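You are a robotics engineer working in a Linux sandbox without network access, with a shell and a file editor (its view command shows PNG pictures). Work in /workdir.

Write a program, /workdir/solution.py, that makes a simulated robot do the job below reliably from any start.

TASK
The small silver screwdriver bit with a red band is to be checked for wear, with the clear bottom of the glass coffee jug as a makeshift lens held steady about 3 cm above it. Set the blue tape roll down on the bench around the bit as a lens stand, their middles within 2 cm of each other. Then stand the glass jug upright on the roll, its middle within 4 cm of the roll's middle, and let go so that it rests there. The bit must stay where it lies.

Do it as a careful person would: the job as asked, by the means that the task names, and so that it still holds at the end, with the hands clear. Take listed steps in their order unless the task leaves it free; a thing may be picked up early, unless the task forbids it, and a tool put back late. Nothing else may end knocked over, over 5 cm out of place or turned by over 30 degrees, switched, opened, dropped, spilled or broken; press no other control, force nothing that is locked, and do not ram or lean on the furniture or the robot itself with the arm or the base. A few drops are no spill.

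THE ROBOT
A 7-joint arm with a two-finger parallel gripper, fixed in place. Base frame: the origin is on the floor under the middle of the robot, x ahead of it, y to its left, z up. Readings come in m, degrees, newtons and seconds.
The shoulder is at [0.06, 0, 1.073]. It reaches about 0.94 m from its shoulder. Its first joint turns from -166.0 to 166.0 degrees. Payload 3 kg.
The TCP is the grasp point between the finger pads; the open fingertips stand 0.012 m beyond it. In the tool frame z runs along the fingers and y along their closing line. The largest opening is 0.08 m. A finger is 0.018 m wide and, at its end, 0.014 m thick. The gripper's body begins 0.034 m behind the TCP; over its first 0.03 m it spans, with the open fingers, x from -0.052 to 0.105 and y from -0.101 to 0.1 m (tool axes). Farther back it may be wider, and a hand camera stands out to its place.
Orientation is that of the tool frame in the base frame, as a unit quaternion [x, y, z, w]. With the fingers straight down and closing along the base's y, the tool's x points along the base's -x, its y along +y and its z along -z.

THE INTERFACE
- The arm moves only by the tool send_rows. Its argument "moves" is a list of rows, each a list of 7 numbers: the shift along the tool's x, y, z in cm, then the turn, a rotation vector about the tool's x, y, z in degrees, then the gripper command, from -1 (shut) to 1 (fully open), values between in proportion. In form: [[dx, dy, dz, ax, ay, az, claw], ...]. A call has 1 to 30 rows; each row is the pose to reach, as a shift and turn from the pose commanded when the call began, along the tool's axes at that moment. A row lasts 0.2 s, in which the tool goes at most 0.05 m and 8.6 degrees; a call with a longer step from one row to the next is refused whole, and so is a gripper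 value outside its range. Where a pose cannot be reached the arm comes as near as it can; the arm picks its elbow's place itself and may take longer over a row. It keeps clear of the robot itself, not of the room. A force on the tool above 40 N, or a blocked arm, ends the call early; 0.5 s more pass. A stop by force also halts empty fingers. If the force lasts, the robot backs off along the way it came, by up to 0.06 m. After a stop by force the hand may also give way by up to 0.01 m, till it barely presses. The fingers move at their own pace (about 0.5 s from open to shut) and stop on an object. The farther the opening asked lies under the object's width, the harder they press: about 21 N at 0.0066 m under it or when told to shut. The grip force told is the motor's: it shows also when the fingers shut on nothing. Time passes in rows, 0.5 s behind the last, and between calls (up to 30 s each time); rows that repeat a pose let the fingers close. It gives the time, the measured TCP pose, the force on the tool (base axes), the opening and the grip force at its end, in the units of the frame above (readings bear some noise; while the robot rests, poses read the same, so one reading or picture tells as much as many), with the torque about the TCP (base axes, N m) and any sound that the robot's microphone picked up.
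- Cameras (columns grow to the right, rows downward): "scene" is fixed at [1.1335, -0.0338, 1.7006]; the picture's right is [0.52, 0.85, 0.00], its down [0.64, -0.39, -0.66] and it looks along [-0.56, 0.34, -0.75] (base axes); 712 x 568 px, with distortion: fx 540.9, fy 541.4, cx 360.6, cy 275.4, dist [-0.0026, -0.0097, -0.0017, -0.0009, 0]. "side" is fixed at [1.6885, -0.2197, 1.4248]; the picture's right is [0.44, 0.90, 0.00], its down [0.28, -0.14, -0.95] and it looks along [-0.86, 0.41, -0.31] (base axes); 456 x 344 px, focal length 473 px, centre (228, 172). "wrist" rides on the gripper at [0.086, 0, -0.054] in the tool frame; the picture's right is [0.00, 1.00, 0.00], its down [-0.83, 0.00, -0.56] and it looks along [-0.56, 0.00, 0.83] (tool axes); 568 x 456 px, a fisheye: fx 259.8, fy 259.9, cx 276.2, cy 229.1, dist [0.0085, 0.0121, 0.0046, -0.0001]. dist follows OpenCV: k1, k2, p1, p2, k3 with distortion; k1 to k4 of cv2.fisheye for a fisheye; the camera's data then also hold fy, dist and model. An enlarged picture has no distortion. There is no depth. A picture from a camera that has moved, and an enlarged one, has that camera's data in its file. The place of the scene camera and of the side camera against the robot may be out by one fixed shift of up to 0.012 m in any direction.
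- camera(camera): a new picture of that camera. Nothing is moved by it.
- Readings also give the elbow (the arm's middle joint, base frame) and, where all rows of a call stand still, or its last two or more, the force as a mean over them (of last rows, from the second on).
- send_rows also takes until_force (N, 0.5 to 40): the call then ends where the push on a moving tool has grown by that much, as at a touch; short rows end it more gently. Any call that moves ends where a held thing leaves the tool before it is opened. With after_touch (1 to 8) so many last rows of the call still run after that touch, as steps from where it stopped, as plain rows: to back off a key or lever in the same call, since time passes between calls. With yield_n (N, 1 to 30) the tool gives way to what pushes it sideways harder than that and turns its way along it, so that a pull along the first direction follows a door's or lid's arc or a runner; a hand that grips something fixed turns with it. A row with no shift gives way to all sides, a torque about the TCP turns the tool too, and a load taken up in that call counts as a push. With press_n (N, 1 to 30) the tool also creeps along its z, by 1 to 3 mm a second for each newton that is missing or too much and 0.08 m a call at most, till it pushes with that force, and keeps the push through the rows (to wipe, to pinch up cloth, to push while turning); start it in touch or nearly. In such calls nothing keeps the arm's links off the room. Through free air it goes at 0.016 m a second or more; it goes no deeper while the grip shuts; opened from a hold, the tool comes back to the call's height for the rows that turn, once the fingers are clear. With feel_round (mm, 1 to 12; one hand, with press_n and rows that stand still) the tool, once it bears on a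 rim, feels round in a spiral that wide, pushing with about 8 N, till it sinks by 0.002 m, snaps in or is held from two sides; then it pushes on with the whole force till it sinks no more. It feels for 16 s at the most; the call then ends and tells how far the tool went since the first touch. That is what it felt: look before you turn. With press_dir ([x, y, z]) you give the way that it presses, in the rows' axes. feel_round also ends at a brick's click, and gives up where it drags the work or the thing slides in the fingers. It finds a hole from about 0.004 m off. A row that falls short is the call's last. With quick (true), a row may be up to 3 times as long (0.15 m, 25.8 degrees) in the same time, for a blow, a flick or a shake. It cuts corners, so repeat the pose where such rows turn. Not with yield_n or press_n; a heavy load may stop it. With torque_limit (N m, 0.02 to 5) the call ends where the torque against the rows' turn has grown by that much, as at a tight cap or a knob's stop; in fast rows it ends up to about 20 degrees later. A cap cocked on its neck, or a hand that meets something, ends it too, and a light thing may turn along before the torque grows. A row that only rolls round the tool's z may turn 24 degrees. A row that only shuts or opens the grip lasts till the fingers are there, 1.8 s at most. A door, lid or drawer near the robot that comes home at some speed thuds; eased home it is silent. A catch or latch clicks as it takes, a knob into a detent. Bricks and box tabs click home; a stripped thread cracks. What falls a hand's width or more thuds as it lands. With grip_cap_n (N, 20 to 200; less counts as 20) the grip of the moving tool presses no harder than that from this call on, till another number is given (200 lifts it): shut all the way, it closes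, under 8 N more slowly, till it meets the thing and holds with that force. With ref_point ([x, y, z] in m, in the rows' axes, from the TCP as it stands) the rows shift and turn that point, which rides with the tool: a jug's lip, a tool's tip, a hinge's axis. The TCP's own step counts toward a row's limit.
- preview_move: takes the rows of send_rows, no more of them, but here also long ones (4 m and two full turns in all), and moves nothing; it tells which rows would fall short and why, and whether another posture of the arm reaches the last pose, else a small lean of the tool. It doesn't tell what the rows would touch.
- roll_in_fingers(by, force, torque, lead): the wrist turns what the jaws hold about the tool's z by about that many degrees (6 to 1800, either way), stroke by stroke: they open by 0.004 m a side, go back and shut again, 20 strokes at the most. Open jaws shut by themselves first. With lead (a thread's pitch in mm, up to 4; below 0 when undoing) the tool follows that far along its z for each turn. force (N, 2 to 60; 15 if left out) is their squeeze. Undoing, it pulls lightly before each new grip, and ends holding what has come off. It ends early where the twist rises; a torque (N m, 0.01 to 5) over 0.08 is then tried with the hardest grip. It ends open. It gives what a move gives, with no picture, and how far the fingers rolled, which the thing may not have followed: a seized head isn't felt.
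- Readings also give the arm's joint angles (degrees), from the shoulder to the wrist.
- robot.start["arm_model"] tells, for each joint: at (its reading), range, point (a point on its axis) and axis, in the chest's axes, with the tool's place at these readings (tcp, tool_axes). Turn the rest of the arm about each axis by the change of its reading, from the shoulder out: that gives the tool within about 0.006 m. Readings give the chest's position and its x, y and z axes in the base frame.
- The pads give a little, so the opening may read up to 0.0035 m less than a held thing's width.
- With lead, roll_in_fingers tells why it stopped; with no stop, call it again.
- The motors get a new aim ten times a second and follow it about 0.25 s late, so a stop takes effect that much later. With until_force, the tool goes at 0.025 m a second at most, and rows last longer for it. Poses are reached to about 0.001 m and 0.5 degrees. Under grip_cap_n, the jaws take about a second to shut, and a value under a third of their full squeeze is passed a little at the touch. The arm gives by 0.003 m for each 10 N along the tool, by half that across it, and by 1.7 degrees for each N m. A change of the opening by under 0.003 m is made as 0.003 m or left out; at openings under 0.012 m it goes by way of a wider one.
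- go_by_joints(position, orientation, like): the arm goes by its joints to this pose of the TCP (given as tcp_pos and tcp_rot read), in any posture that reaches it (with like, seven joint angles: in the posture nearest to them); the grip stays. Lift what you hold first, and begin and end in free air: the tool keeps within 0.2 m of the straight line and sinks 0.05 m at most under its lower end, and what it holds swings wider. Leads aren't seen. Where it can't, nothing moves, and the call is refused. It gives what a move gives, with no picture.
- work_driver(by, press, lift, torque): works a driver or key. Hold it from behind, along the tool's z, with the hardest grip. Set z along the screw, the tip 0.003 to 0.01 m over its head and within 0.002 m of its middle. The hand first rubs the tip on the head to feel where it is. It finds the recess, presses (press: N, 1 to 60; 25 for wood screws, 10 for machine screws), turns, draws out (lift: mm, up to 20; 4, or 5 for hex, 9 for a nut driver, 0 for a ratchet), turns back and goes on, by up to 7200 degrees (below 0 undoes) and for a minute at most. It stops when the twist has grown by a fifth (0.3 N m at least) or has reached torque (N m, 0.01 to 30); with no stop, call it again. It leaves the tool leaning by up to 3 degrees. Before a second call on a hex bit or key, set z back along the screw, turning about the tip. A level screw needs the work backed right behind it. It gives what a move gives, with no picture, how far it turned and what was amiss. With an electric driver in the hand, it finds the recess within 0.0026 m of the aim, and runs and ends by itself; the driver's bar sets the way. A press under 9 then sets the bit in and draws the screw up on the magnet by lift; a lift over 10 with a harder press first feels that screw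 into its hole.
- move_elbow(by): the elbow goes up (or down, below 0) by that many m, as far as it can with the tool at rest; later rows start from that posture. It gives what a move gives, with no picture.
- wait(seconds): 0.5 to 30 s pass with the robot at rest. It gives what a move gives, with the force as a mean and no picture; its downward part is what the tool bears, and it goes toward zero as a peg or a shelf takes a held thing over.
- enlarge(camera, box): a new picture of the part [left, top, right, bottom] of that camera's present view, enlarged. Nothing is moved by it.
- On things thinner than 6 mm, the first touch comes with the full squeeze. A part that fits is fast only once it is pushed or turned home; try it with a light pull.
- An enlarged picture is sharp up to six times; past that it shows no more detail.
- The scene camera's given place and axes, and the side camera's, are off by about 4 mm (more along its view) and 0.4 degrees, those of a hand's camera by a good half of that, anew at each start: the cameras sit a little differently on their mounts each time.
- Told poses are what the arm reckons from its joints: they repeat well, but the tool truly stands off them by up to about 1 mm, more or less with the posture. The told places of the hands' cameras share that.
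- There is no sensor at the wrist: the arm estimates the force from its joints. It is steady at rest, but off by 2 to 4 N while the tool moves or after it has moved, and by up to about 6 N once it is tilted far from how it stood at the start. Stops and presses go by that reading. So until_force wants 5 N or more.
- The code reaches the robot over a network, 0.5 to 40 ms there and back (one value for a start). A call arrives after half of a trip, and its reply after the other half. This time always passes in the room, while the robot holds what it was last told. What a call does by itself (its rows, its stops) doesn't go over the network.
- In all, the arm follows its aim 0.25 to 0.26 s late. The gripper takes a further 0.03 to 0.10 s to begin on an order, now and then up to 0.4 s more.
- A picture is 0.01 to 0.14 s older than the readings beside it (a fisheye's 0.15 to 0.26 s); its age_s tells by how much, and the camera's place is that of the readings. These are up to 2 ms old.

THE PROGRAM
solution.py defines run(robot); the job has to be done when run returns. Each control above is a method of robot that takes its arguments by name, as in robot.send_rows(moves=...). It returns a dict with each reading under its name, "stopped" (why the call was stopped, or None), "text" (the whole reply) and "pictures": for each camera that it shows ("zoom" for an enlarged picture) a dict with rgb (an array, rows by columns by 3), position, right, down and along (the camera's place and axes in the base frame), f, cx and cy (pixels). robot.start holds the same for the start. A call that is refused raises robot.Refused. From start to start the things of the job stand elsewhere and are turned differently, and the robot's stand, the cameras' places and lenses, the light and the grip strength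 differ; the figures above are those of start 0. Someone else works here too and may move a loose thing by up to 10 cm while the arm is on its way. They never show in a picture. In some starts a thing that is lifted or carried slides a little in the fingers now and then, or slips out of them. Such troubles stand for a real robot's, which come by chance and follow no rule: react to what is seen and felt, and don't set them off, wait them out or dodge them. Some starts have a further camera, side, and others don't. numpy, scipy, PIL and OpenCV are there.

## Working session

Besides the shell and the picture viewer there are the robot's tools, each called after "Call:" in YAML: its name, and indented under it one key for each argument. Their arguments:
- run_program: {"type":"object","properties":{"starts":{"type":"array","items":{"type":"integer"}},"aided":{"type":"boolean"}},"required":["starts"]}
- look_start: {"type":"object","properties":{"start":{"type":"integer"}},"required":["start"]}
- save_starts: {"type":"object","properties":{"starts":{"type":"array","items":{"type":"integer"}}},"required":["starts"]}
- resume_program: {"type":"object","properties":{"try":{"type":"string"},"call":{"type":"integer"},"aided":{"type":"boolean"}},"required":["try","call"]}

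Start 0 reads:
clock: 0.0
tcp_pos: [0.2236, 0.5131, 1.1873]
tcp_rot: [0.0, 1.0, 0.001, 0.0]
wrist_force: [0.0, 0.0, 0.0]
ft_torque: [0.0, 0.0, 0.0]
width: 0.0801
finger_force: 0.0
joint angles: [71.7, -4.5, 0.6, 106.6, 0.0, 77.8, 72.3]
elbow: [0.0768, 0.055, 1.394]
chest position: [-0.0, 0.0, 1.073]
chest axes: [[1.0, -0.0002, 0.0], [0.0002, 1.0, 0.0], [0.0, 0.0, 1.0]]
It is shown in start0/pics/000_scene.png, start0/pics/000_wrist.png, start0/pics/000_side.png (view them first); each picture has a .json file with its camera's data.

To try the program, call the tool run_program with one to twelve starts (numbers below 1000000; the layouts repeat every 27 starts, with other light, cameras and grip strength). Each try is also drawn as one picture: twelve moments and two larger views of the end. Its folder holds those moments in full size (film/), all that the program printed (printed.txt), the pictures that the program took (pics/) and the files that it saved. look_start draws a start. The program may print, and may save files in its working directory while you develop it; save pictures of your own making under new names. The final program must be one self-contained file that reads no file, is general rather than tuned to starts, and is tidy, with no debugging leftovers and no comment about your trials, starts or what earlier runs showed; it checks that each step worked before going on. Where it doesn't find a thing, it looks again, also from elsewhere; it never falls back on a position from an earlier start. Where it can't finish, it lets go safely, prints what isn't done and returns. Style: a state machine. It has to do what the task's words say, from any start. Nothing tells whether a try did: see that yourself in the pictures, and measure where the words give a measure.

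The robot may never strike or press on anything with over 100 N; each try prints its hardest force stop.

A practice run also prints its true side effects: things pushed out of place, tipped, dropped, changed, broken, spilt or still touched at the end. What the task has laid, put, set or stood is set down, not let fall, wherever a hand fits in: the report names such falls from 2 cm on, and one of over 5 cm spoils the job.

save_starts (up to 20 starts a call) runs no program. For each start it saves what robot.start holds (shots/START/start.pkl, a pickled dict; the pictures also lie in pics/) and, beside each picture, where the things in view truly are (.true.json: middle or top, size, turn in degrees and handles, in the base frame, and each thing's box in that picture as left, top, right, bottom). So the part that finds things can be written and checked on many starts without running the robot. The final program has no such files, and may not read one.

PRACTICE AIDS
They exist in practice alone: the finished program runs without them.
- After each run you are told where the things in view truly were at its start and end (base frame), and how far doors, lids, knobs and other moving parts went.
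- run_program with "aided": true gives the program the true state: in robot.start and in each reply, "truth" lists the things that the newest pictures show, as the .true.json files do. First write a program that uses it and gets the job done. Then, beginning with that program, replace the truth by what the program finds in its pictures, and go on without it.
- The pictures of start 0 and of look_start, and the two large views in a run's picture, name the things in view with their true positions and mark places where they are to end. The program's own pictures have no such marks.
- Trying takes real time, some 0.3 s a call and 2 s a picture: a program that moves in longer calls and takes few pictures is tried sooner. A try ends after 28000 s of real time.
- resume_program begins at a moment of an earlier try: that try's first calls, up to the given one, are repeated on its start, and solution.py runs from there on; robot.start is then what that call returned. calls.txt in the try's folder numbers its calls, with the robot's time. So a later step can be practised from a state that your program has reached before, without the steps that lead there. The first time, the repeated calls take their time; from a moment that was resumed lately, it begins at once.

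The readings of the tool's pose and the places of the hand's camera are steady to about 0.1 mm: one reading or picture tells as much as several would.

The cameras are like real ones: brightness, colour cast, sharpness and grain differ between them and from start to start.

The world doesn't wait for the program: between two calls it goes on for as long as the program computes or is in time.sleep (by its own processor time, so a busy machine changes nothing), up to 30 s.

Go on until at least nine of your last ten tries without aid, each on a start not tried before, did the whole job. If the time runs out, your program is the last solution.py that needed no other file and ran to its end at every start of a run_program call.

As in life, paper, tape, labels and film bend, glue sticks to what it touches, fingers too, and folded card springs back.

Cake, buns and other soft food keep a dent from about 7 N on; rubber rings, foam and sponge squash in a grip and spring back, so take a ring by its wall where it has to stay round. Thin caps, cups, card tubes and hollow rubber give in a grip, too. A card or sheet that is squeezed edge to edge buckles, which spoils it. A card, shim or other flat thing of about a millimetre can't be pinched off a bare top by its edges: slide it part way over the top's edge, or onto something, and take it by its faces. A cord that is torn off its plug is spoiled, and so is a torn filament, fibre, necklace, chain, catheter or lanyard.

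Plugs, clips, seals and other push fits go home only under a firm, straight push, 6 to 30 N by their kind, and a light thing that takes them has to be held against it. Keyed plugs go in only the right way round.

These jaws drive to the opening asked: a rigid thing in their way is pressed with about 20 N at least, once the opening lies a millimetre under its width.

```bash
cd /workdir; ls -laR . | head -50; for f in start0/pics/*.json; do echo $f; cat $f; echo; done; nproc; python3 -V; python3 -c "import cv2, scipy, numpy; print(cv2.__version__, scipy.__version__, numpy.__version__)"; pip list 2>/dev/null
```

```text
.:
total 16
drwxr-xr-x  4 agent agent 4096 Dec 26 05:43 .
drwxr-xr-x 22 root  root  4096 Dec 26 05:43 ..
drwxr-xr-x  2 agent agent 4096 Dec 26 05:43 pics
drwxr-xr-x  3 agent agent 4096 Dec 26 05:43 start0

./pics:
total 8
drwxr-xr-x 2 agent agent 4096 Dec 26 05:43 .
drwxr-xr-x 4 agent agent 4096 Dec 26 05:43 ..

./start0:
total 12
drwxr-xr-x 3 agent agent 4096 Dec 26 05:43 .
drwxr-xr-x 4 agent agent 4096 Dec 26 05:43 ..
drwxr-xr-x 2 agent agent 4096 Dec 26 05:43 pics

./start0/pics:
total 1108
drwxr-xr-x 2 agent agent   4096 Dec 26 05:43 .
drwxr-xr-x 3 agent agent   4096 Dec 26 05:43 ..
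-rw-r--r-- 1 agent agent    278 Jan  1  1970 000_scene.json
-rw-r--r-- 1 agent agent 473229 Jan  1  1970 000_scene.png
-rw-r--r-- 1 agent agent    197 Jan  1  1970 000_side.json
-rw-r--r-- 1 agent agent 263301 Jan  1  1970 000_side.png
-rw-r--r-- 1 agent agent    271 Jan  1  1970 000_wrist.json
-rw-r--r-- 1 agent agent 371951 Jan  1  1970 000_wrist.png
start0/pics/000_scene.json
{"position": [1.1335, -0.0338, 1.7006], "right": [0.5203, 0.854, 0.0], "down": [0.6446, -0.3928, -0.6559], "along": [-0.5601, 0.3413, -0.7549], "f": 540.9, "cx": 360.6, "cy": 275.4, "fy": 541.4, "dist": [-0.0026, -0.0097, -0.0017, -0.0009, 0], "model": "radial", "age_s": 0.095}
start0/pics/000_side.json
{"position": [1.6885, -0.2197, 1.4248], "right": [0.4356, 0.9001, 0.0], "down": [0.2798, -0.1354, -0.9504], "along": [-0.8555, 0.414, -0.3109], "f": 472.6, "cx": 228.0, "cy": 172.0, "age_s": 0.054}
start0/pics/000_wrist.json
{"position": [0.1382, 0.5126, 1.2407], "right": [0.0015, 1.0, 0.001], "down": [0.8261, -0.0018, 0.5635], "along": [0.5635, -0.0001, -0.8261], "f": 259.8, "cx": 276.2, "cy": 229.1, "fy": 259.9, "dist": [0.0085, 0.0121, 0.0046, -0.0001], "model": "fisheye", "age_s": 0.187}
2
Python 3.13.15
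4.12.0 1.16.1 2.3.5
```

View /workdir/start0/pics/000_scene.png

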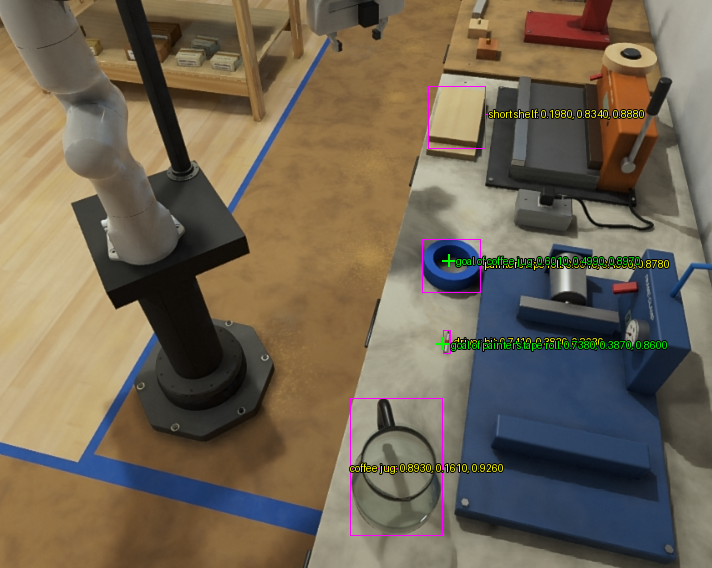

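View /workdir/start0/pics/000_wrist.png

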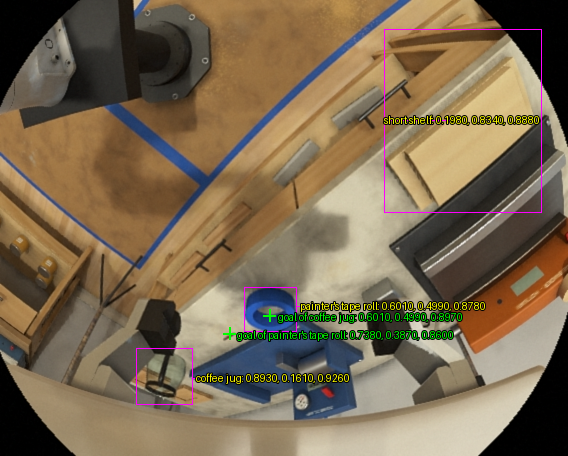

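View /workdir/start0/pics/000_side.png

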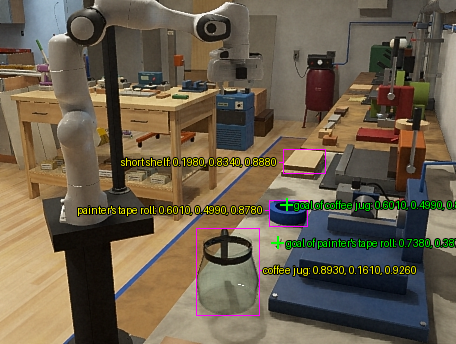

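Call:
save_starts:
  starts: [0,1,2,3,4,5,6,7,8,9,10,11,12,13,14,15,16,17,18,19]

```text
shots/0: start.pkl, pics/000_scene.true.json, pics/000_wrist.true.json, pics/000_side.true.json
shots/1: start.pkl, pics/000_scene.true.json, pics/000_wrist.true.json, pics/000_side.true.json
shots/2: start.pkl, pics/000_scene.true.json, pics/000_wrist.true.json, pics/000_side.true.json
shots/3: start.pkl, pics/000_scene.true.json, pics/000_wrist.true.json, pics/000_side.true.json
shots/4: start.pkl, pics/000_scene.true.json, pics/000_wrist.true.json, pics/000_side.true.json
shots/5: start.pkl, pics/000_scene.true.json, pics/000_wrist.true.json, pics/000_side.true.json
shots/6: start.pkl, pics/000_scene.true.json, pics/000_wrist.true.json, pics/000_side.true.json
shots/7: start.pkl, pics/000_scene.true.json, pics/000_wrist.true.json, pics/000_side.true.json
shots/8: start.pkl, pics/000_scene.true.json, pics/000_wrist.true.json, pics/000_side.true.json
shots/9: start.pkl, pics/000_scene.true.json, pics/000_wrist.true.json, pics/000_side.true.json
shots/10: start.pkl, pics/000_scene.true.json, pics/000_wrist.true.json, pics/000_side.true.json
shots/11: start.pkl, pics/000_scene.true.json, pics/000_wrist.true.json, pics/000_side.true.json
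shots/12: start.pkl, pics/000_scene.true.json, pics/000_wrist.true.json, pics/000_side.true.json
shots/13: start.pkl, pics/000_scene.true.json, pics/000_wrist.true.json, pics/000_side.true.json
shots/14: start.pkl, pics/000_scene.true.json, pics/000_wrist.true.json, pics/000_side.true.json
shots/15: start.pkl, pics/000_scene.true.json, pics/000_wrist.true.json, pics/000_side.true.json
shots/16: start.pkl, pics/000_scene.true.json, pics/000_wrist.true.json, pics/000_side.true.json
shots/17: start.pkl, pics/000_scene.true.json, pics/000_wrist.true.json, pics/000_side.true.json
shots/18: start.pkl, pics/000_scene.true.json, pics/000_wrist.true.json, pics/000_side.true.json
shots/19: start.pkl, pics/000_scene.true.json, pics/000_wrist.true.json, pics/000_side.true.json
```

Call:
save_starts:
  starts: [20,21,22,23,24,25,26,27,28,29,30,31,32,33,34,35,36,37,38,39]

```text
shots/20: start.pkl, pics/000_scene.true.json, pics/000_wrist.true.json, pics/000_side.true.json
shots/21: start.pkl, pics/000_scene.true.json, pics/000_wrist.true.json, pics/000_side.true.json
shots/22: start.pkl, pics/000_scene.true.json, pics/000_wrist.true.json, pics/000_side.true.json
shots/23: start.pkl, pics/000_scene.true.json, pics/000_wrist.true.json, pics/000_side.true.json
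shots/24: start.pkl, pics/000_scene.true.json, pics/000_wrist.true.json, pics/000_side.true.json
shots/25: start.pkl, pics/000_scene.true.json, pics/000_wrist.true.json, pics/000_side.true.json
shots/26: start.pkl, pics/000_scene.true.json, pics/000_wrist.true.json, pics/000_side.true.json
shots/27: start.pkl, pics/000_scene.true.json, pics/000_wrist.true.json, pics/000_side.true.json
shots/28: start.pkl, pics/000_scene.true.json, pics/000_wrist.true.json, pics/000_side.true.json
shots/29: start.pkl, pics/000_scene.true.json, pics/000_wrist.true.json, pics/000_side.true.json
shots/30: start.pkl, pics/000_scene.true.json, pics/000_wrist.true.json, pics/000_side.true.json
shots/31: start.pkl, pics/000_scene.true.json, pics/000_wrist.true.json, pics/000_side.true.json
shots/32: start.pkl, pics/000_scene.true.json, pics/000_wrist.true.json, pics/000_side.true.json
shots/33: start.pkl, pics/000_scene.true.json, pics/000_wrist.true.json, pics/000_side.true.json
shots/34: start.pkl, pics/000_scene.true.json, pics/000_wrist.true.json, pics/000_side.true.json
shots/35: start.pkl, pics/000_scene.true.json, pics/000_wrist.true.json, pics/000_side.true.json
shots/36: start.pkl, pics/000_scene.true.json, pics/000_wrist.true.json, pics/000_side.true.json
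shots/37: start.pkl, pics/000_scene.true.json, pics/000_wrist.true.json, pics/000_side.true.json
shots/38: start.pkl, pics/000_scene.true.json, pics/000_wrist.true.json, pics/000_side.true.json
shots/39: start.pkl, pics/000_scene.true.json, pics/000_wrist.true.json, pics/000_side.true.json
```

```bash
cd /workdir; ls -R shots/0; cat shots/0/pics/000_scene.true.json; echo; python3 -c "
import pickle, numpy as np
d=pickle.load(open('shots/0/start.pkl','rb'))
def show(d,ind=0):
    for k,v in d.items():
        if isinstance(v,dict): print(' '*ind,k); show(v,ind+2)
        elif isinstance(v,np.ndarray) and v.size>20: print(' '*ind,k,v.shape,v.dtype)
        else: print(' '*ind,k,repr(v))
show(d)
"
```

```text
shots/0:
pics
start.pkl

shots/0/pics:
000_scene.json
000_scene.png
000_scene.true.json
000_side.json
000_side.png
000_side.true.json
000_wrist.json
000_wrist.png
000_wrist.true.json
{"time_s": 0.0, "things": [{"name": "painter's tape roll", "centre": [0.601, 0.499, 0.878], "size": [0.112, 0.112, 0.036], "yaw": -11.0, "tilt": 0, "foot_top_z": [0.86, 0.896], "box": [422, 239, 480, 292]}, {"name": "gluing bench top", "top": [0.714, 0.332, 0.86], "size": [0.4, 0.16], "yaw": -45.0}, {"name": "coffee jug", "centre": [0.893, 0.161, 0.926], "size": [0.173, 0.128, 0.132], "yaw": 159.0, "tilt": 0, "foot_top_z": [0.86, 0.992], "handles": [[0.822, 0.188, 0.938]], "box": [350, 398, 442, 535]}, {"name": "driver bit", "centre": [0.741, 0.383, 0.863], "size": [0.041, 0.007, 0.006], "yaw": 135.0, "tilt": 0, "foot_top_z": [0.86, 0.866], "box": [443, 330, 450, 353]}, {"name": "short shelf", "centre": [0.198, 0.834, 0.888], "size": [0.24, 0.12, 0.019], "yaw": -45.0, "tilt": 0, "foot_top_z": [0.879, 0.898], "box": [428, 86, 485, 148]}]}
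 stopped None
 text 'clock: 0.0\ntcp_pos: [0.2236, 0.5131, 1.1873]\ntcp_rot: [0.0, 1.0, 0.001, 0.0]\nwrist_force: [0.0, 0.0, 0.0]\nft_torque: [0.0, 0.0, 0.0]\nwidth: 0.0801\nfinger_force: 0.0\njoint angles: [71.7, -4.5, 0.6, 106.6, 0.0, 77.8, 72.3]\nelbow: [0.0768, 0.055, 1.394]\nchest position: [-0.0, 0.0, 1.073]\nchest axes: [[1.0, -0.0002, 0.0], [0.0002, 1.0, 0.0], [0.0, 0.0, 1.0]]'
 clock 0.0
 tcp_pos [0.2236, 0.5131, 1.1873]
 tcp_rot [0.0, 1.0, 0.001, 0.0]
 wrist_force [0.0, 0.0, 0.0]
 ft_torque [0.0, 0.0, 0.0]
 width 0.0801
 finger_force 0.0
 joint angles [71.7, -4.5, 0.6, 106.6, 0.0, 77.8, 72.3]
 elbow [0.0768, 0.055, 1.394]
 chest position [-0.0, 0.0, 1.073]
 chest axes [[1.0, -0.0002, 0.0], [0.0002, 1.0, 0.0], [0.0, 0.0, 1.0]]
 pictures
   scene
     position array([ 1.1335, -0.0338,  1.7006])
     right array([0.5203, 0.854 , 0.    ])
     down array([ 0.6446, -0.3928, -0.6559])
     along array([-0.5601,  0.3413, -0.7549])
     f 540.9
     cx 360.6
     cy 275.4
     fy 541.4
     dist array([-0.0026, -0.0097, -0.0017, -0.0009,  0.    ])
     model 'radial'
     age_s 0.095
     rgb (568, 712, 3) uint8
   wrist
     position array([0.1382, 0.5126, 1.2407])
     right array([0.0015, 1.    , 0.001 ])
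     down array([ 0.8261, -0.0018,  0.5635])
     along array([ 5.635e-01, -1.000e-04, -8.261e-01])
     f 259.8
     cx 276.2
     cy 229.1
     fy 259.9
     dist array([ 0.0085,  0.0121,  0.0046, -0.0001])
     model 'fisheye'
     age_s 0.187
     rgb (456, 568, 3) uint8
   side
     position array([ 1.6885, -0.2197,  1.4248])
     right array([0.4356, 0.9001, 0.    ])
     down array([ 0.2798, -0.1354, -0.9504])
     along array([-0.8555,  0.414 , -0.3109])
     f 472.6
     cx 228.0
     cy 172.0
     age_s 0.054
     rgb (344, 456, 3) uint8
 arm_model
   at [71.67, -4.47, 0.63, 106.62, 0.03, 77.78, 72.29]
   range [[-164.0, 164.0], [-99.0, 99.0], [-164.0, 164.0], [6.0, 174.0], [-164.0, 164.0], [-33.0, 179.0], [-209.0, 119.0]]
   point [[0.06, 0.0, 0.0], [0.06, 0.0, 0.0], [0.0523, -0.0234, 0.315], [0.0773, 0.055, 0.3215], [0.1967, 0.4291, 0.3213], [0.1967, 0.4291, 0.3213], [0.2235, 0.5131, 0.2144]]
   axis [[0.0, 0.0, 1.0], [-0.9492, 0.3145, 0.0], [-0.0245, -0.074, 0.997], [-0.9526, 0.3041, -0.0009], [0.2975, 0.9312, -0.2105], [-0.9526, 0.3042, -0.0004], [0.0007, 0.0009, -1.0]]
   slides [False, False, False, False, False, False, False]
   tcp [0.2236, 0.5132, 0.1144]
   tool_axes [[-1.0, 0.0, -0.0007], [0.0, 1.0, 0.0009], [0.0007, 0.0009, -1.0]]
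```

```bash
cd /workdir; mkdir -p tmp; cat > tmp/sheet.py <<'E'
import pickle, numpy as np, cv2, json
for s in range(40):
    d=pickle.load(open(f'shots/{s}/start.pkl','rb'))
    th={}
    for c in ['scene','wrist','side']:
        for t in json.load(open(f'shots/{s}/pics/000_{c}.true.json'))['things']: th[t['name']]=t
    print(s, d['tcp_pos'], d['tcp_rot'], 'cam',d['pictures']['scene']['position'], list(d['pictures']))
    for n,t in th.items():
        print('    ',n, t.get('centre',t.get('top')), t['size'], t['yaw'], t.get('handles',''))
for k in range(0,27,9):
    ims=[]
    for s in range(k,k+9):
        d=pickle.load(open(f'shots/{s}/start.pkl','rb'))
        im=cv2.resize(d['pictures']['scene']['rgb'][:,:,::-1],(640,510))
        cv2.putText(im,str(s),(5,25),0,1,(0,0,255),2)
        ims.append(im)
    cv2.imwrite(f'tmp/sheet{k}.png',np.vstack([np.hstack(ims[i:i+3]) for i in (0,3,6)]))
E
python3 tmp/sheet.py
```

```text
0 [0.2236, 0.5131, 1.1873] [0.0, 1.0, 0.001, 0.0] cam [ 1.1335 -0.0338  1.7006] ['scene', 'wrist', 'side']
     painter's tape roll [0.601, 0.499, 0.878] [0.112, 0.112, 0.036] -11.0 
     gluing bench top [0.714, 0.332, 0.86] [0.4, 0.16] -45.0 
     coffee jug [0.893, 0.161, 0.926] [0.173, 0.128, 0.132] 159.0 [[0.822, 0.188, 0.938]]
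     driver bit [0.741, 0.383, 0.863] [0.041, 0.007, 0.006] 135.0 
     short shelf [0.198, 0.834, 0.888] [0.24, 0.12, 0.019] -45.0 
1 [0.4115, 0.1948, 1.1954] [0.0, 1.0, 0.0, 0.0] cam [ 1.1389 -0.2734  1.4346] ['scene', 'wrist', 'side']
     painter's tape roll [0.522, 0.472, 0.878] [0.112, 0.112, 0.036] 55.0 
     gluing bench top [0.679, 0.297, 0.86] [0.4, 0.16] -45.0 
     coffee jug [0.856, 0.09, 0.926] [0.173, 0.128, 0.132] -135.0 [[0.802, 0.037, 0.938]]
     driver bit [0.68, 0.272, 0.863] [0.041, 0.007, 0.006] 135.0 
2 [0.4024, 0.1565, 1.1654] [-0.001, 1.0, 0.0, 0.0] cam [1.0456 0.0804 1.664 ] ['scene', 'wrist', 'side']
     painter's tape roll [0.448, 0.506, 0.878] [0.112, 0.112, 0.036] 128.0 
     gluing bench top [0.608, 0.368, 0.86] [0.4, 0.16] -45.0 
     coffee jug [0.788, 0.158, 0.926] [0.173, 0.128, 0.132] -135.0 [[0.734, 0.105, 0.938]]
     driver bit [0.674, 0.287, 0.863] [0.041, 0.007, 0.006] 135.0 
3 [0.5532, 0.0121, 1.1422] [0.0, 1.0, 0.0, 0.0] cam [0.1787 0.5435 1.6796] ['scene', 'wrist', 'side']
     painter's tape roll [0.468, 0.471, 0.878] [0.112, 0.112, 0.036] 102.0 
     gluing bench top [0.679, 0.297, 0.86] [0.4, 0.16] -45.0 
     coffee jug [0.767, 0.223, 0.926] [0.173, 0.128, 0.132] -89.0 [[0.769, 0.148, 0.938]]
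     driver bit [0.635, 0.398, 0.863] [0.041, 0.007, 0.006] 135.0 
4 [0.2895, 0.3679, 1.1295] [0.0, 1.0, 0.0, 0.0] cam [ 0.507  -0.3509  1.5595] ['scene', 'wrist', 'side']
     painter's tape roll [0.514, 0.524, 0.878] [0.112, 0.112, 0.036] 118.0 
     gluing bench top [0.679, 0.368, 0.86] [0.4, 0.16] -45.0 
     coffee jug [0.855, 0.199, 0.926] [0.173, 0.128, 0.132] -61.0 [[0.892, 0.132, 0.938]]
     driver bit [0.727, 0.394, 0.863] [0.041, 0.007, 0.006] 135.0 
5 [0.3735, 0.0649, 1.1496] [0.0, 1.0, 0.0, 0.0] cam [ 1.0816 -0.1045  1.6251] ['scene', 'wrist', 'side']
     painter's tape roll [0.56, 0.513, 0.878] [0.112, 0.112, 0.036] 177.0 
     gluing bench top [0.679, 0.368, 0.86] [0.4, 0.16] -45.0 
     coffee jug [0.84, 0.228, 0.926] [0.173, 0.128, 0.132] -127.0 [[0.794, 0.167, 0.938]]
     driver bit [0.674, 0.441, 0.863] [0.041, 0.007, 0.006] 135.0 
6 [0.2509, 0.4321, 1.2046] [0.0, 1.0, 0.0, 0.0] cam [ 0.7564 -0.2018  1.6057] ['scene', 'wrist', 'side']
     painter's tape roll [0.44, 0.534, 0.878] [0.112, 0.112, 0.036] 100.0 
     gluing bench top [0.608, 0.368, 0.86] [0.4, 0.16] -45.0 
     coffee jug [0.727, 0.226, 0.926] [0.173, 0.128, 0.132] -142.0 [[0.668, 0.179, 0.938]]
     driver bit [0.625, 0.392, 0.863] [0.041, 0.007, 0.006] 135.0 
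7 [0.3872, 0.3142, 1.173] [0.001, 1.0, -0.001, -0.001] cam [ 1.1419 -0.0372  1.5647] ['scene', 'wrist', 'side']
     painter's tape roll [0.505, 0.488, 0.878] [0.112, 0.112, 0.036] -160.0 
     gluing bench top [0.679, 0.297, 0.86] [0.4, 0.16] -45.0 
     coffee jug [0.805, 0.141, 0.926] [0.173, 0.128, 0.132] -135.0 [[0.751, 0.088, 0.938]]
     driver bit [0.69, 0.292, 0.863] [0.041, 0.007, 0.006] 135.0 
8 [0.2958, 0.3836, 1.1546] [0.0, 1.0, 0.0, -0.001] cam [0.1282 0.5569 1.6777] ['scene', 'wrist', 'side']
     painter's tape roll [0.486, 0.551, 0.878] [0.112, 0.112, 0.036] 133.0 
     gluing bench top [0.608, 0.368, 0.86] [0.4, 0.16] -45.0 
     coffee jug [0.737, 0.236, 0.926] [0.173, 0.128, 0.132] -161.0 [[0.665, 0.212, 0.938]]
     driver bit [0.511, 0.448, 0.863] [0.041, 0.007, 0.006] 135.0 
9 [0.2784, 0.2525, 1.1707] [0.001, 1.0, 0.0, 0.0] cam [ 0.9314 -0.1008  1.6804] ['scene', 'wrist', 'side']
     painter's tape roll [0.501, 0.442, 0.878] [0.112, 0.112, 0.036] -116.0 
     gluing bench top [0.679, 0.297, 0.86] [0.4, 0.16] -45.0 
     coffee jug [0.802, 0.144, 0.926] [0.173, 0.128, 0.132] -135.0 [[0.748, 0.091, 0.938]]
     driver bit [0.62, 0.369, 0.863] [0.041, 0.007, 0.006] 135.0 
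10 [0.546, -0.0293, 1.1289] [0.0, 1.0, 0.0, 0.0] cam [ 1.072  -0.3684  1.4538] ['scene', 'wrist', 'side']
     painter's tape roll [0.48, 0.404, 0.878] [0.112, 0.112, 0.036] -9.0 
     gluing bench top [0.643, 0.262, 0.86] [0.4, 0.16] -45.0 
     coffee jug [0.839, 0.075, 0.926] [0.173, 0.128, 0.132] 132.0 [[0.788, 0.131, 0.938]]
     driver bit [0.611, 0.326, 0.863] [0.041, 0.007, 0.006] 135.0 
11 [0.4635, 0.0952, 1.2256] [-0.001, 1.0, 0.0, 0.001] cam [1.2121 0.1    1.4774] ['scene', 'wrist', 'side']
     painter's tape roll [0.486, 0.544, 0.878] [0.112, 0.112, 0.036] -27.0 
     gluing bench top [0.679, 0.368, 0.86] [0.4, 0.16] -45.0 
     coffee jug [0.788, 0.228, 0.926] [0.173, 0.128, 0.132] -135.0 [[0.735, 0.175, 0.938]]
     driver bit [0.584, 0.496, 0.863] [0.041, 0.007, 0.006] 135.0 
12 [0.394, 0.2516, 1.1259] [0.001, 1.0, 0.001, 0.0] cam [1.2105 0.0305 1.4763] ['scene', 'wrist', 'side']
     painter's tape roll [0.454, 0.465, 0.878] [0.112, 0.112, 0.036] 48.0 
     gluing bench top [0.608, 0.297, 0.86] [0.4, 0.16] -45.0 
     coffee jug [0.758, 0.162, 0.926] [0.173, 0.128, 0.132] -158.0 [[0.687, 0.134, 0.938]]
     driver bit [0.667, 0.302, 0.863] [0.041, 0.007, 0.006] 135.0 
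13 [0.1188, 0.3743, 1.1937] [0.0, 1.0, 0.0, 0.0] cam [ 1.2401 -0.1193  1.9452] ['scene', 'wrist', 'side']
     painter's tape roll [0.519, 0.561, 0.878] [0.112, 0.112, 0.036] -42.0 
     gluing bench top [0.679, 0.368, 0.86] [0.4, 0.16] -45.0 
     coffee jug [0.793, 0.26, 0.926] [0.173, 0.128, 0.132] 77.0 [[0.81, 0.334, 0.938]]
     driver bit [0.57, 0.46, 0.863] [0.041, 0.007, 0.006] 135.0 
14 [0.4799, 0.2503, 1.1765] [0.0, 1.0, 0.0, 0.0] cam [ 0.7792 -0.22    1.7053] ['scene', 'wrist', 'side']
     painter's tape roll [0.531, 0.491, 0.878] [0.112, 0.112, 0.036] 64.0 
     gluing bench top [0.679, 0.297, 0.86] [0.4, 0.16] -45.0 
     coffee jug [0.804, 0.135, 0.926] [0.173, 0.128, 0.132] 132.0 [[0.753, 0.192, 0.938]]
     driver bit [0.664, 0.385, 0.863] [0.041, 0.007, 0.006] 135.0 
15 [0.0092, 0.4311, 1.1267] [-0.001, 1.0, 0.0, 0.0] cam [-0.6752  0.4395  1.6645] ['scene', 'wrist', 'side']
     painter's tape roll [0.085, 0.743, 0.878] [0.112, 0.112, 0.036] -44.0 
     gluing bench top [0.22, 0.74, 0.86] [0.4, 0.16] 0.0 
     coffee jug [0.495, 0.783, 0.926] [0.173, 0.128, 0.132] 0.0 [[0.571, 0.783, 0.938]]
     driver bit [0.221, 0.742, 0.863] [0.041, 0.007, 0.006] -180.0 
16 [0.3659, -0.0833, 1.1798] [-0.001, 1.0, 0.001, 0.001] cam [ 1.1726 -0.2506  1.4947] ['scene', 'wrist', 'side']
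     painter's tape roll [0.544, 0.474, 0.878] [0.112, 0.112, 0.036] 73.0 
     gluing bench top [0.714, 0.332, 0.86] [0.4, 0.16] -45.0 
     coffee jug [0.87, 0.181, 0.926] [0.173, 0.128, 0.132] -122.0 [[0.83, 0.117, 0.938]]
     driver bit [0.696, 0.404, 0.863] [0.041, 0.007, 0.006] 135.0 
17 [0.4707, 0.28, 1.1829] [0.001, 1.0, 0.0, 0.001] cam [ 0.6946 -0.2568  1.6226] ['scene', 'wrist', 'side']
     painter's tape roll [0.53, 0.521, 0.878] [0.112, 0.112, 0.036] -93.0 
     gluing bench top [0.714, 0.332, 0.86] [0.4, 0.16] -45.0 
     coffee jug [0.825, 0.192, 0.926] [0.173, 0.128, 0.132] -135.0 [[0.771, 0.138, 0.938]]
     driver bit [0.654, 0.402, 0.863] [0.041, 0.007, 0.006] 135.0 
18 [0.3903, 0.1277, 1.1256] [0.0, 1.0, 0.0, 0.0] cam [-0.0163  0.6205  1.554 ] ['scene', 'wrist', 'side']
     painter's tape roll [0.472, 0.544, 0.878] [0.112, 0.112, 0.036] -41.0 
     gluing bench top [0.608, 0.368, 0.86] [0.4, 0.16] -45.0 
     coffee jug [0.756, 0.244, 0.926] [0.173, 0.128, 0.132] -33.0 [[0.82, 0.203, 0.938]]
     driver bit [0.622, 0.394, 0.863] [0.041, 0.007, 0.006] 135.0 
19 [0.4344, -0.0761, 1.1555] [0.0, 1.0, 0.001, 0.0] cam [0.1367 0.5155 1.7261] ['scene', 'wrist', 'side']
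     painter's tape roll [0.539, 0.481, 0.878] [0.112, 0.112, 0.036] 172.0 
     gluing bench top [0.679, 0.368, 0.86] [0.4, 0.16] -45.0 
     coffee jug [0.868, 0.163, 0.926] [0.173, 0.128, 0.132] -134.0 [[0.815, 0.108, 0.938]]
     driver bit [0.731, 0.36, 0.863] [0.041, 0.007, 0.006] 135.0 
20 [0.2351, 0.4419, 1.1816] [0.0, 1.0, 0.0, 0.0] cam [ 0.9526 -0.2383  1.7349] ['scene', 'wrist', 'side']
     painter's tape roll [0.586, 0.45, 0.878] [0.112, 0.112, 0.036] -4.0 
     gluing bench top [0.679, 0.297, 0.86] [0.4, 0.16] -45.0 
     coffee jug [0.906, 0.084, 0.926] [0.173, 0.128, 0.132] -177.0 [[0.83, 0.081, 0.938]]
     driver bit [0.802, 0.251, 0.863] [0.041, 0.007, 0.006] 135.0 
21 [0.4625, 0.2708, 1.2143] [0.0, 1.0, 0.0, -0.001] cam [ 0.6457 -0.3036  1.5503] ['scene', 'wrist', 'side']
     painter's tape roll [0.508, 0.501, 0.878] [0.112, 0.112, 0.036] 163.0 
     gluing bench top [0.679, 0.368, 0.86] [0.4, 0.16] -45.0 
     coffee jug [0.808, 0.237, 0.926] [0.173, 0.128, 0.132] 129.0 [[0.761, 0.296, 0.938]]
     driver bit [0.662, 0.438, 0.863] [0.041, 0.007, 0.006] 135.0 
22 [0.3874, 0.3043, 1.2004] [0.0, 1.0, 0.0, 0.0] cam [ 0.9273 -0.0599  1.698 ] ['scene', 'wrist', 'side']
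     painter's tape roll [0.516, 0.475, 0.878] [0.112, 0.112, 0.036] -96.0 
     gluing bench top [0.679, 0.297, 0.86] [0.4, 0.16] -45.0 
     coffee jug [0.807, 0.188, 0.926] [0.173, 0.128, 0.132] 25.0 [[0.876, 0.221, 0.938]]
     driver bit [0.666, 0.311, 0.863] [0.041, 0.007, 0.006] 135.0 
23 [0.2441, 0.4193, 1.168] [0.0, 1.0, 0.0, 0.0] cam [ 1.1899 -0.0443  1.4525] ['scene', 'wrist', 'side']
     painter's tape roll [0.483, 0.537, 0.878] [0.112, 0.112, 0.036] 75.0 
     gluing bench top [0.644, 0.332, 0.86] [0.4, 0.16] -45.0 
     coffee jug [0.761, 0.206, 0.926] [0.173, 0.128, 0.132] -176.0 [[0.685, 0.201, 0.938]]
     driver bit [0.611, 0.403, 0.863] [0.041, 0.007, 0.006] 135.0 
24 [0.4953, -0.0811, 1.1196] [0.0, 1.0, -0.001, 0.0] cam [0.2094 0.8437 1.9992] ['scene', 'wrist', 'side']
     painter's tape roll [0.533, 0.475, 0.878] [0.112, 0.112, 0.036] 9.0 
     gluing bench top [0.644, 0.332, 0.86] [0.4, 0.16] -45.0 
     coffee jug [0.851, 0.14, 0.926] [0.173, 0.128, 0.132] -167.0 [[0.777, 0.123, 0.938]]
     driver bit [0.684, 0.3, 0.863] [0.041, 0.007, 0.006] 135.0 
25 [0.3917, 0.0911, 1.1836] [0.001, 1.0, 0.0, 0.0] cam [1.2985 0.0771 1.4389] ['scene', 'wrist', 'side']
     painter's tape roll [0.496, 0.457, 0.878] [0.112, 0.112, 0.036] -41.0 
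     gluing bench top [0.679, 0.297, 0.86] [0.4, 0.16] -45.0 
     coffee jug [0.82, 0.139, 0.926] [0.173, 0.128, 0.132] 172.0 [[0.745, 0.15, 0.938]]
     driver bit [0.616, 0.385, 0.863] [0.041, 0.007, 0.006] 135.0 
26 [0.3569, 0.2027, 1.1437] [0.0, 1.0, 0.0, 0.0] cam [ 1.384  -0.4329  1.6042] ['scene', 'wrist', 'side']
     painter's tape roll [0.544, 0.488, 0.878] [0.112, 0.112, 0.036] -50.0 
     gluing bench top [0.644, 0.332, 0.86] [0.4, 0.16] -45.0 
     coffee jug [0.833, 0.15, 0.926] [0.173, 0.128, 0.132] -140.0 [[0.775, 0.101, 0.938]]
     driver bit [0.611, 0.398, 0.863] [0.041, 0.007, 0.006] 135.0 
27 [0.3839, 0.2435, 1.212] [0.0, 1.0, 0.0, 0.0] cam [ 0.7311 -0.4529  1.5219] ['scene', 'wrist', 'side']
     painter's tape roll [0.601, 0.499, 0.878] [0.112, 0.112, 0.036] -11.0 
     gluing bench top [0.714, 0.332, 0.86] [0.4, 0.16] -45.0 
     coffee jug [0.893, 0.161, 0.926] [0.173, 0.128, 0.132] 159.0 [[0.822, 0.188, 0.938]]
     driver bit [0.741, 0.384, 0.863] [0.041, 0.007, 0.006] 135.0 
28 [0.3987, -0.1307, 1.1915] [0.0, 1.0, -0.001, 0.0] cam [ 1.0194 -0.0202  1.7704] ['scene', 'wrist', 'side']
     painter's tape roll [0.522, 0.472, 0.878] [0.112, 0.112, 0.036] 55.0 
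     gluing bench top [0.679, 0.297, 0.86] [0.4, 0.16] -45.0 
     coffee jug [0.856, 0.09, 0.926] [0.173, 0.128, 0.132] -135.0 [[0.802, 0.037, 0.938]]
     driver bit [0.68, 0.272, 0.863] [0.041, 0.007, 0.006] 135.0 
29 [0.2439, 0.3999, 1.1728] [0.0, 1.0, 0.001, 0.0] cam [0.5715 0.978  1.4721] ['scene', 'wrist', 'side']
     painter's tape roll [0.448, 0.505, 0.878] [0.112, 0.112, 0.036] 128.0 
     gluing bench top [0.608, 0.368, 0.86] [0.4, 0.16] -45.0 
     coffee jug [0.788, 0.158, 0.926] [0.173, 0.128, 0.132] -135.0 [[0.734, 0.104, 0.938]]
     driver bit [0.674, 0.287, 0.863] [0.041, 0.007, 0.006] 135.0 
30 [0.4027, 0.0766, 1.1836] [0.0, 1.0, 0.0, 0.0] cam [ 1.1502 -0.0226  1.4998] ['scene', 'wrist', 'side']
     painter's tape roll [0.468, 0.471, 0.878] [0.112, 0.112, 0.036] 102.0 
     gluing bench top [0.679, 0.297, 0.86] [0.4, 0.16] -45.0 
     coffee jug [0.767, 0.223, 0.926] [0.173, 0.128, 0.132] -89.0 [[0.769, 0.148, 0.938]]
     driver bit [0.635, 0.398, 0.863] [0.041, 0.007, 0.006] 135.0 
31 [0.3674, 0.3868, 1.1362] [0.0, 1.0, 0.0, 0.001] cam [ 0.5155 -0.4633  1.9309] ['scene', 'wrist', 'side']
     painter's tape roll [0.514, 0.524, 0.878] [0.112, 0.112, 0.036] 118.0 
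     gluing bench top [0.679, 0.368, 0.86] [0.4, 0.16] -45.0 
     coffee jug [0.855, 0.198, 0.926] [0.173, 0.128, 0.132] -61.0 [[0.892, 0.132, 0.938]]
     driver bit [0.727, 0.393, 0.863] [0.041, 0.007, 0.006] 135.0 
32 [0.2549, 0.4916, 1.1399] [0.0, 1.0, 0.001, -0.001] cam [ 0.8162 -0.1558  1.6467] ['scene', 'wrist', 'side']
     painter's tape roll [0.56, 0.513, 0.878] [0.112, 0.112, 0.036] 177.0 
     gluing bench top [0.679, 0.368, 0.86] [0.4, 0.16] -45.0 
     coffee jug [0.84, 0.228, 0.926] [0.173, 0.128, 0.132] -127.0 [[0.794, 0.167, 0.938]]
     driver bit [0.674, 0.441, 0.863] [0.041, 0.007, 0.006] 135.0 
33 [0.2636, 0.2792, 1.2091] [0.0, 1.0, 0.0, 0.0] cam [ 0.8203 -0.0532  1.7065] ['scene', 'wrist', 'side']
     painter's tape roll [0.44, 0.535, 0.878] [0.112, 0.112, 0.036] 100.0 
     gluing bench top [0.608, 0.368, 0.86] [0.4, 0.16] -45.0 
     coffee jug [0.727, 0.226, 0.926] [0.173, 0.128, 0.132] -142.0 [[0.668, 0.179, 0.938]]
     driver bit [0.625, 0.392, 0.863] [0.041, 0.007, 0.006] 135.0 
34 [0.4, 0.0929, 1.1324] [0.0, 1.0, 0.0, 0.0] cam [ 1.138  -0.1153  1.5399] ['scene', 'wrist', 'side']
     painter's tape roll [0.505, 0.488, 0.878] [0.112, 0.112, 0.036] -160.0 
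     gluing bench top [0.679, 0.297, 0.86] [0.4, 0.16] -45.0 
     coffee jug [0.805, 0.141, 0.926] [0.173, 0.128, 0.132] -135.0 [[0.751, 0.088, 0.938]]
     driver bit [0.69, 0.292, 0.863] [0.041, 0.007, 0.006] 135.0 
35 [0.2645, 0.4352, 1.1704] [0.001, 1.0, 0.0, 0.0] cam [1.12   0.1196 1.5619] ['scene', 'wrist', 'side']
     painter's tape roll [0.486, 0.551, 0.878] [0.112, 0.112, 0.036] 133.0 
     gluing bench top [0.608, 0.368, 0.86] [0.4, 0.16] -45.0 
     coffee jug [0.737, 0.236, 0.926] [0.173, 0.128, 0.132] -161.0 [[0.665, 0.212, 0.938]]
     driver bit [0.511, 0.448, 0.863] [0.041, 0.007, 0.006] 135.0 
36 [0.4841, 0.0352, 1.1737] [-0.001, 1.0, 0.0, 0.0] cam [ 0.9828 -0.2832  1.5076] ['scene', 'wrist', 'side']
     painter's tape roll [0.501, 0.442, 0.878] [0.112, 0.112, 0.036] -116.0 
     gluing bench top [0.679, 0.297, 0.86] [0.4, 0.16] -45.0 
     coffee jug [0.802, 0.144, 0.926] [0.173, 0.128, 0.132] -135.0 [[0.748, 0.091, 0.938]]
     driver bit [0.62, 0.369, 0.863] [0.041, 0.007, 0.006] 135.0 
37 [0.4297, 0.1243, 1.2114] [0.0, 1.0, 0.0, 0.0] cam [ 0.9697 -0.2553  1.6544] ['scene', 'wrist', 'side']
     painter's tape roll [0.48, 0.404, 0.878] [0.112, 0.112, 0.036] -9.0 
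     gluing bench top [0.643, 0.262, 0.86] [0.4, 0.16] -45.0 
     coffee jug [0.839, 0.075, 0.926] [0.173, 0.128, 0.132] 132.0 [[0.788, 0.131, 0.938]]
     driver bit [0.611, 0.326, 0.863] [0.041, 0.007, 0.006] 135.0 
38 [0.2643, 0.4168, 1.1567] [0.001, 1.0, 0.001, 0.0] cam [ 0.6775 -0.5339  1.7857] ['scene', 'wrist', 'side']
     painter's tape roll [0.487, 0.544, 0.878] [0.112, 0.112, 0.036] -27.0 
     gluing bench top [0.679, 0.368, 0.86] [0.4, 0.16] -45.0 
     coffee jug [0.788, 0.228, 0.926] [0.173, 0.128, 0.132] -135.0 [[0.735, 0.174, 0.938]]
     driver bit [0.585, 0.496, 0.863] [0.041, 0.007, 0.006] 135.0 
39 [0.3708, 0.3799, 1.2171] [0.0, 1.0, 0.0, 0.0] cam [ 0.7438 -0.2223  1.6711] ['scene', 'wrist', 'side']
     painter's tape roll [0.454, 0.465, 0.878] [0.112, 0.112, 0.036] 48.0 
     gluing bench top [0.608, 0.297, 0.86] [0.4, 0.16] -45.0 
     coffee jug [0.758, 0.163, 0.926] [0.173, 0.128, 0.132] -158.0 [[0.687, 0.134, 0.938]]
     driver bit [0.666, 0.302, 0.863] [0.041, 0.007, 0.006] 135.0 
```

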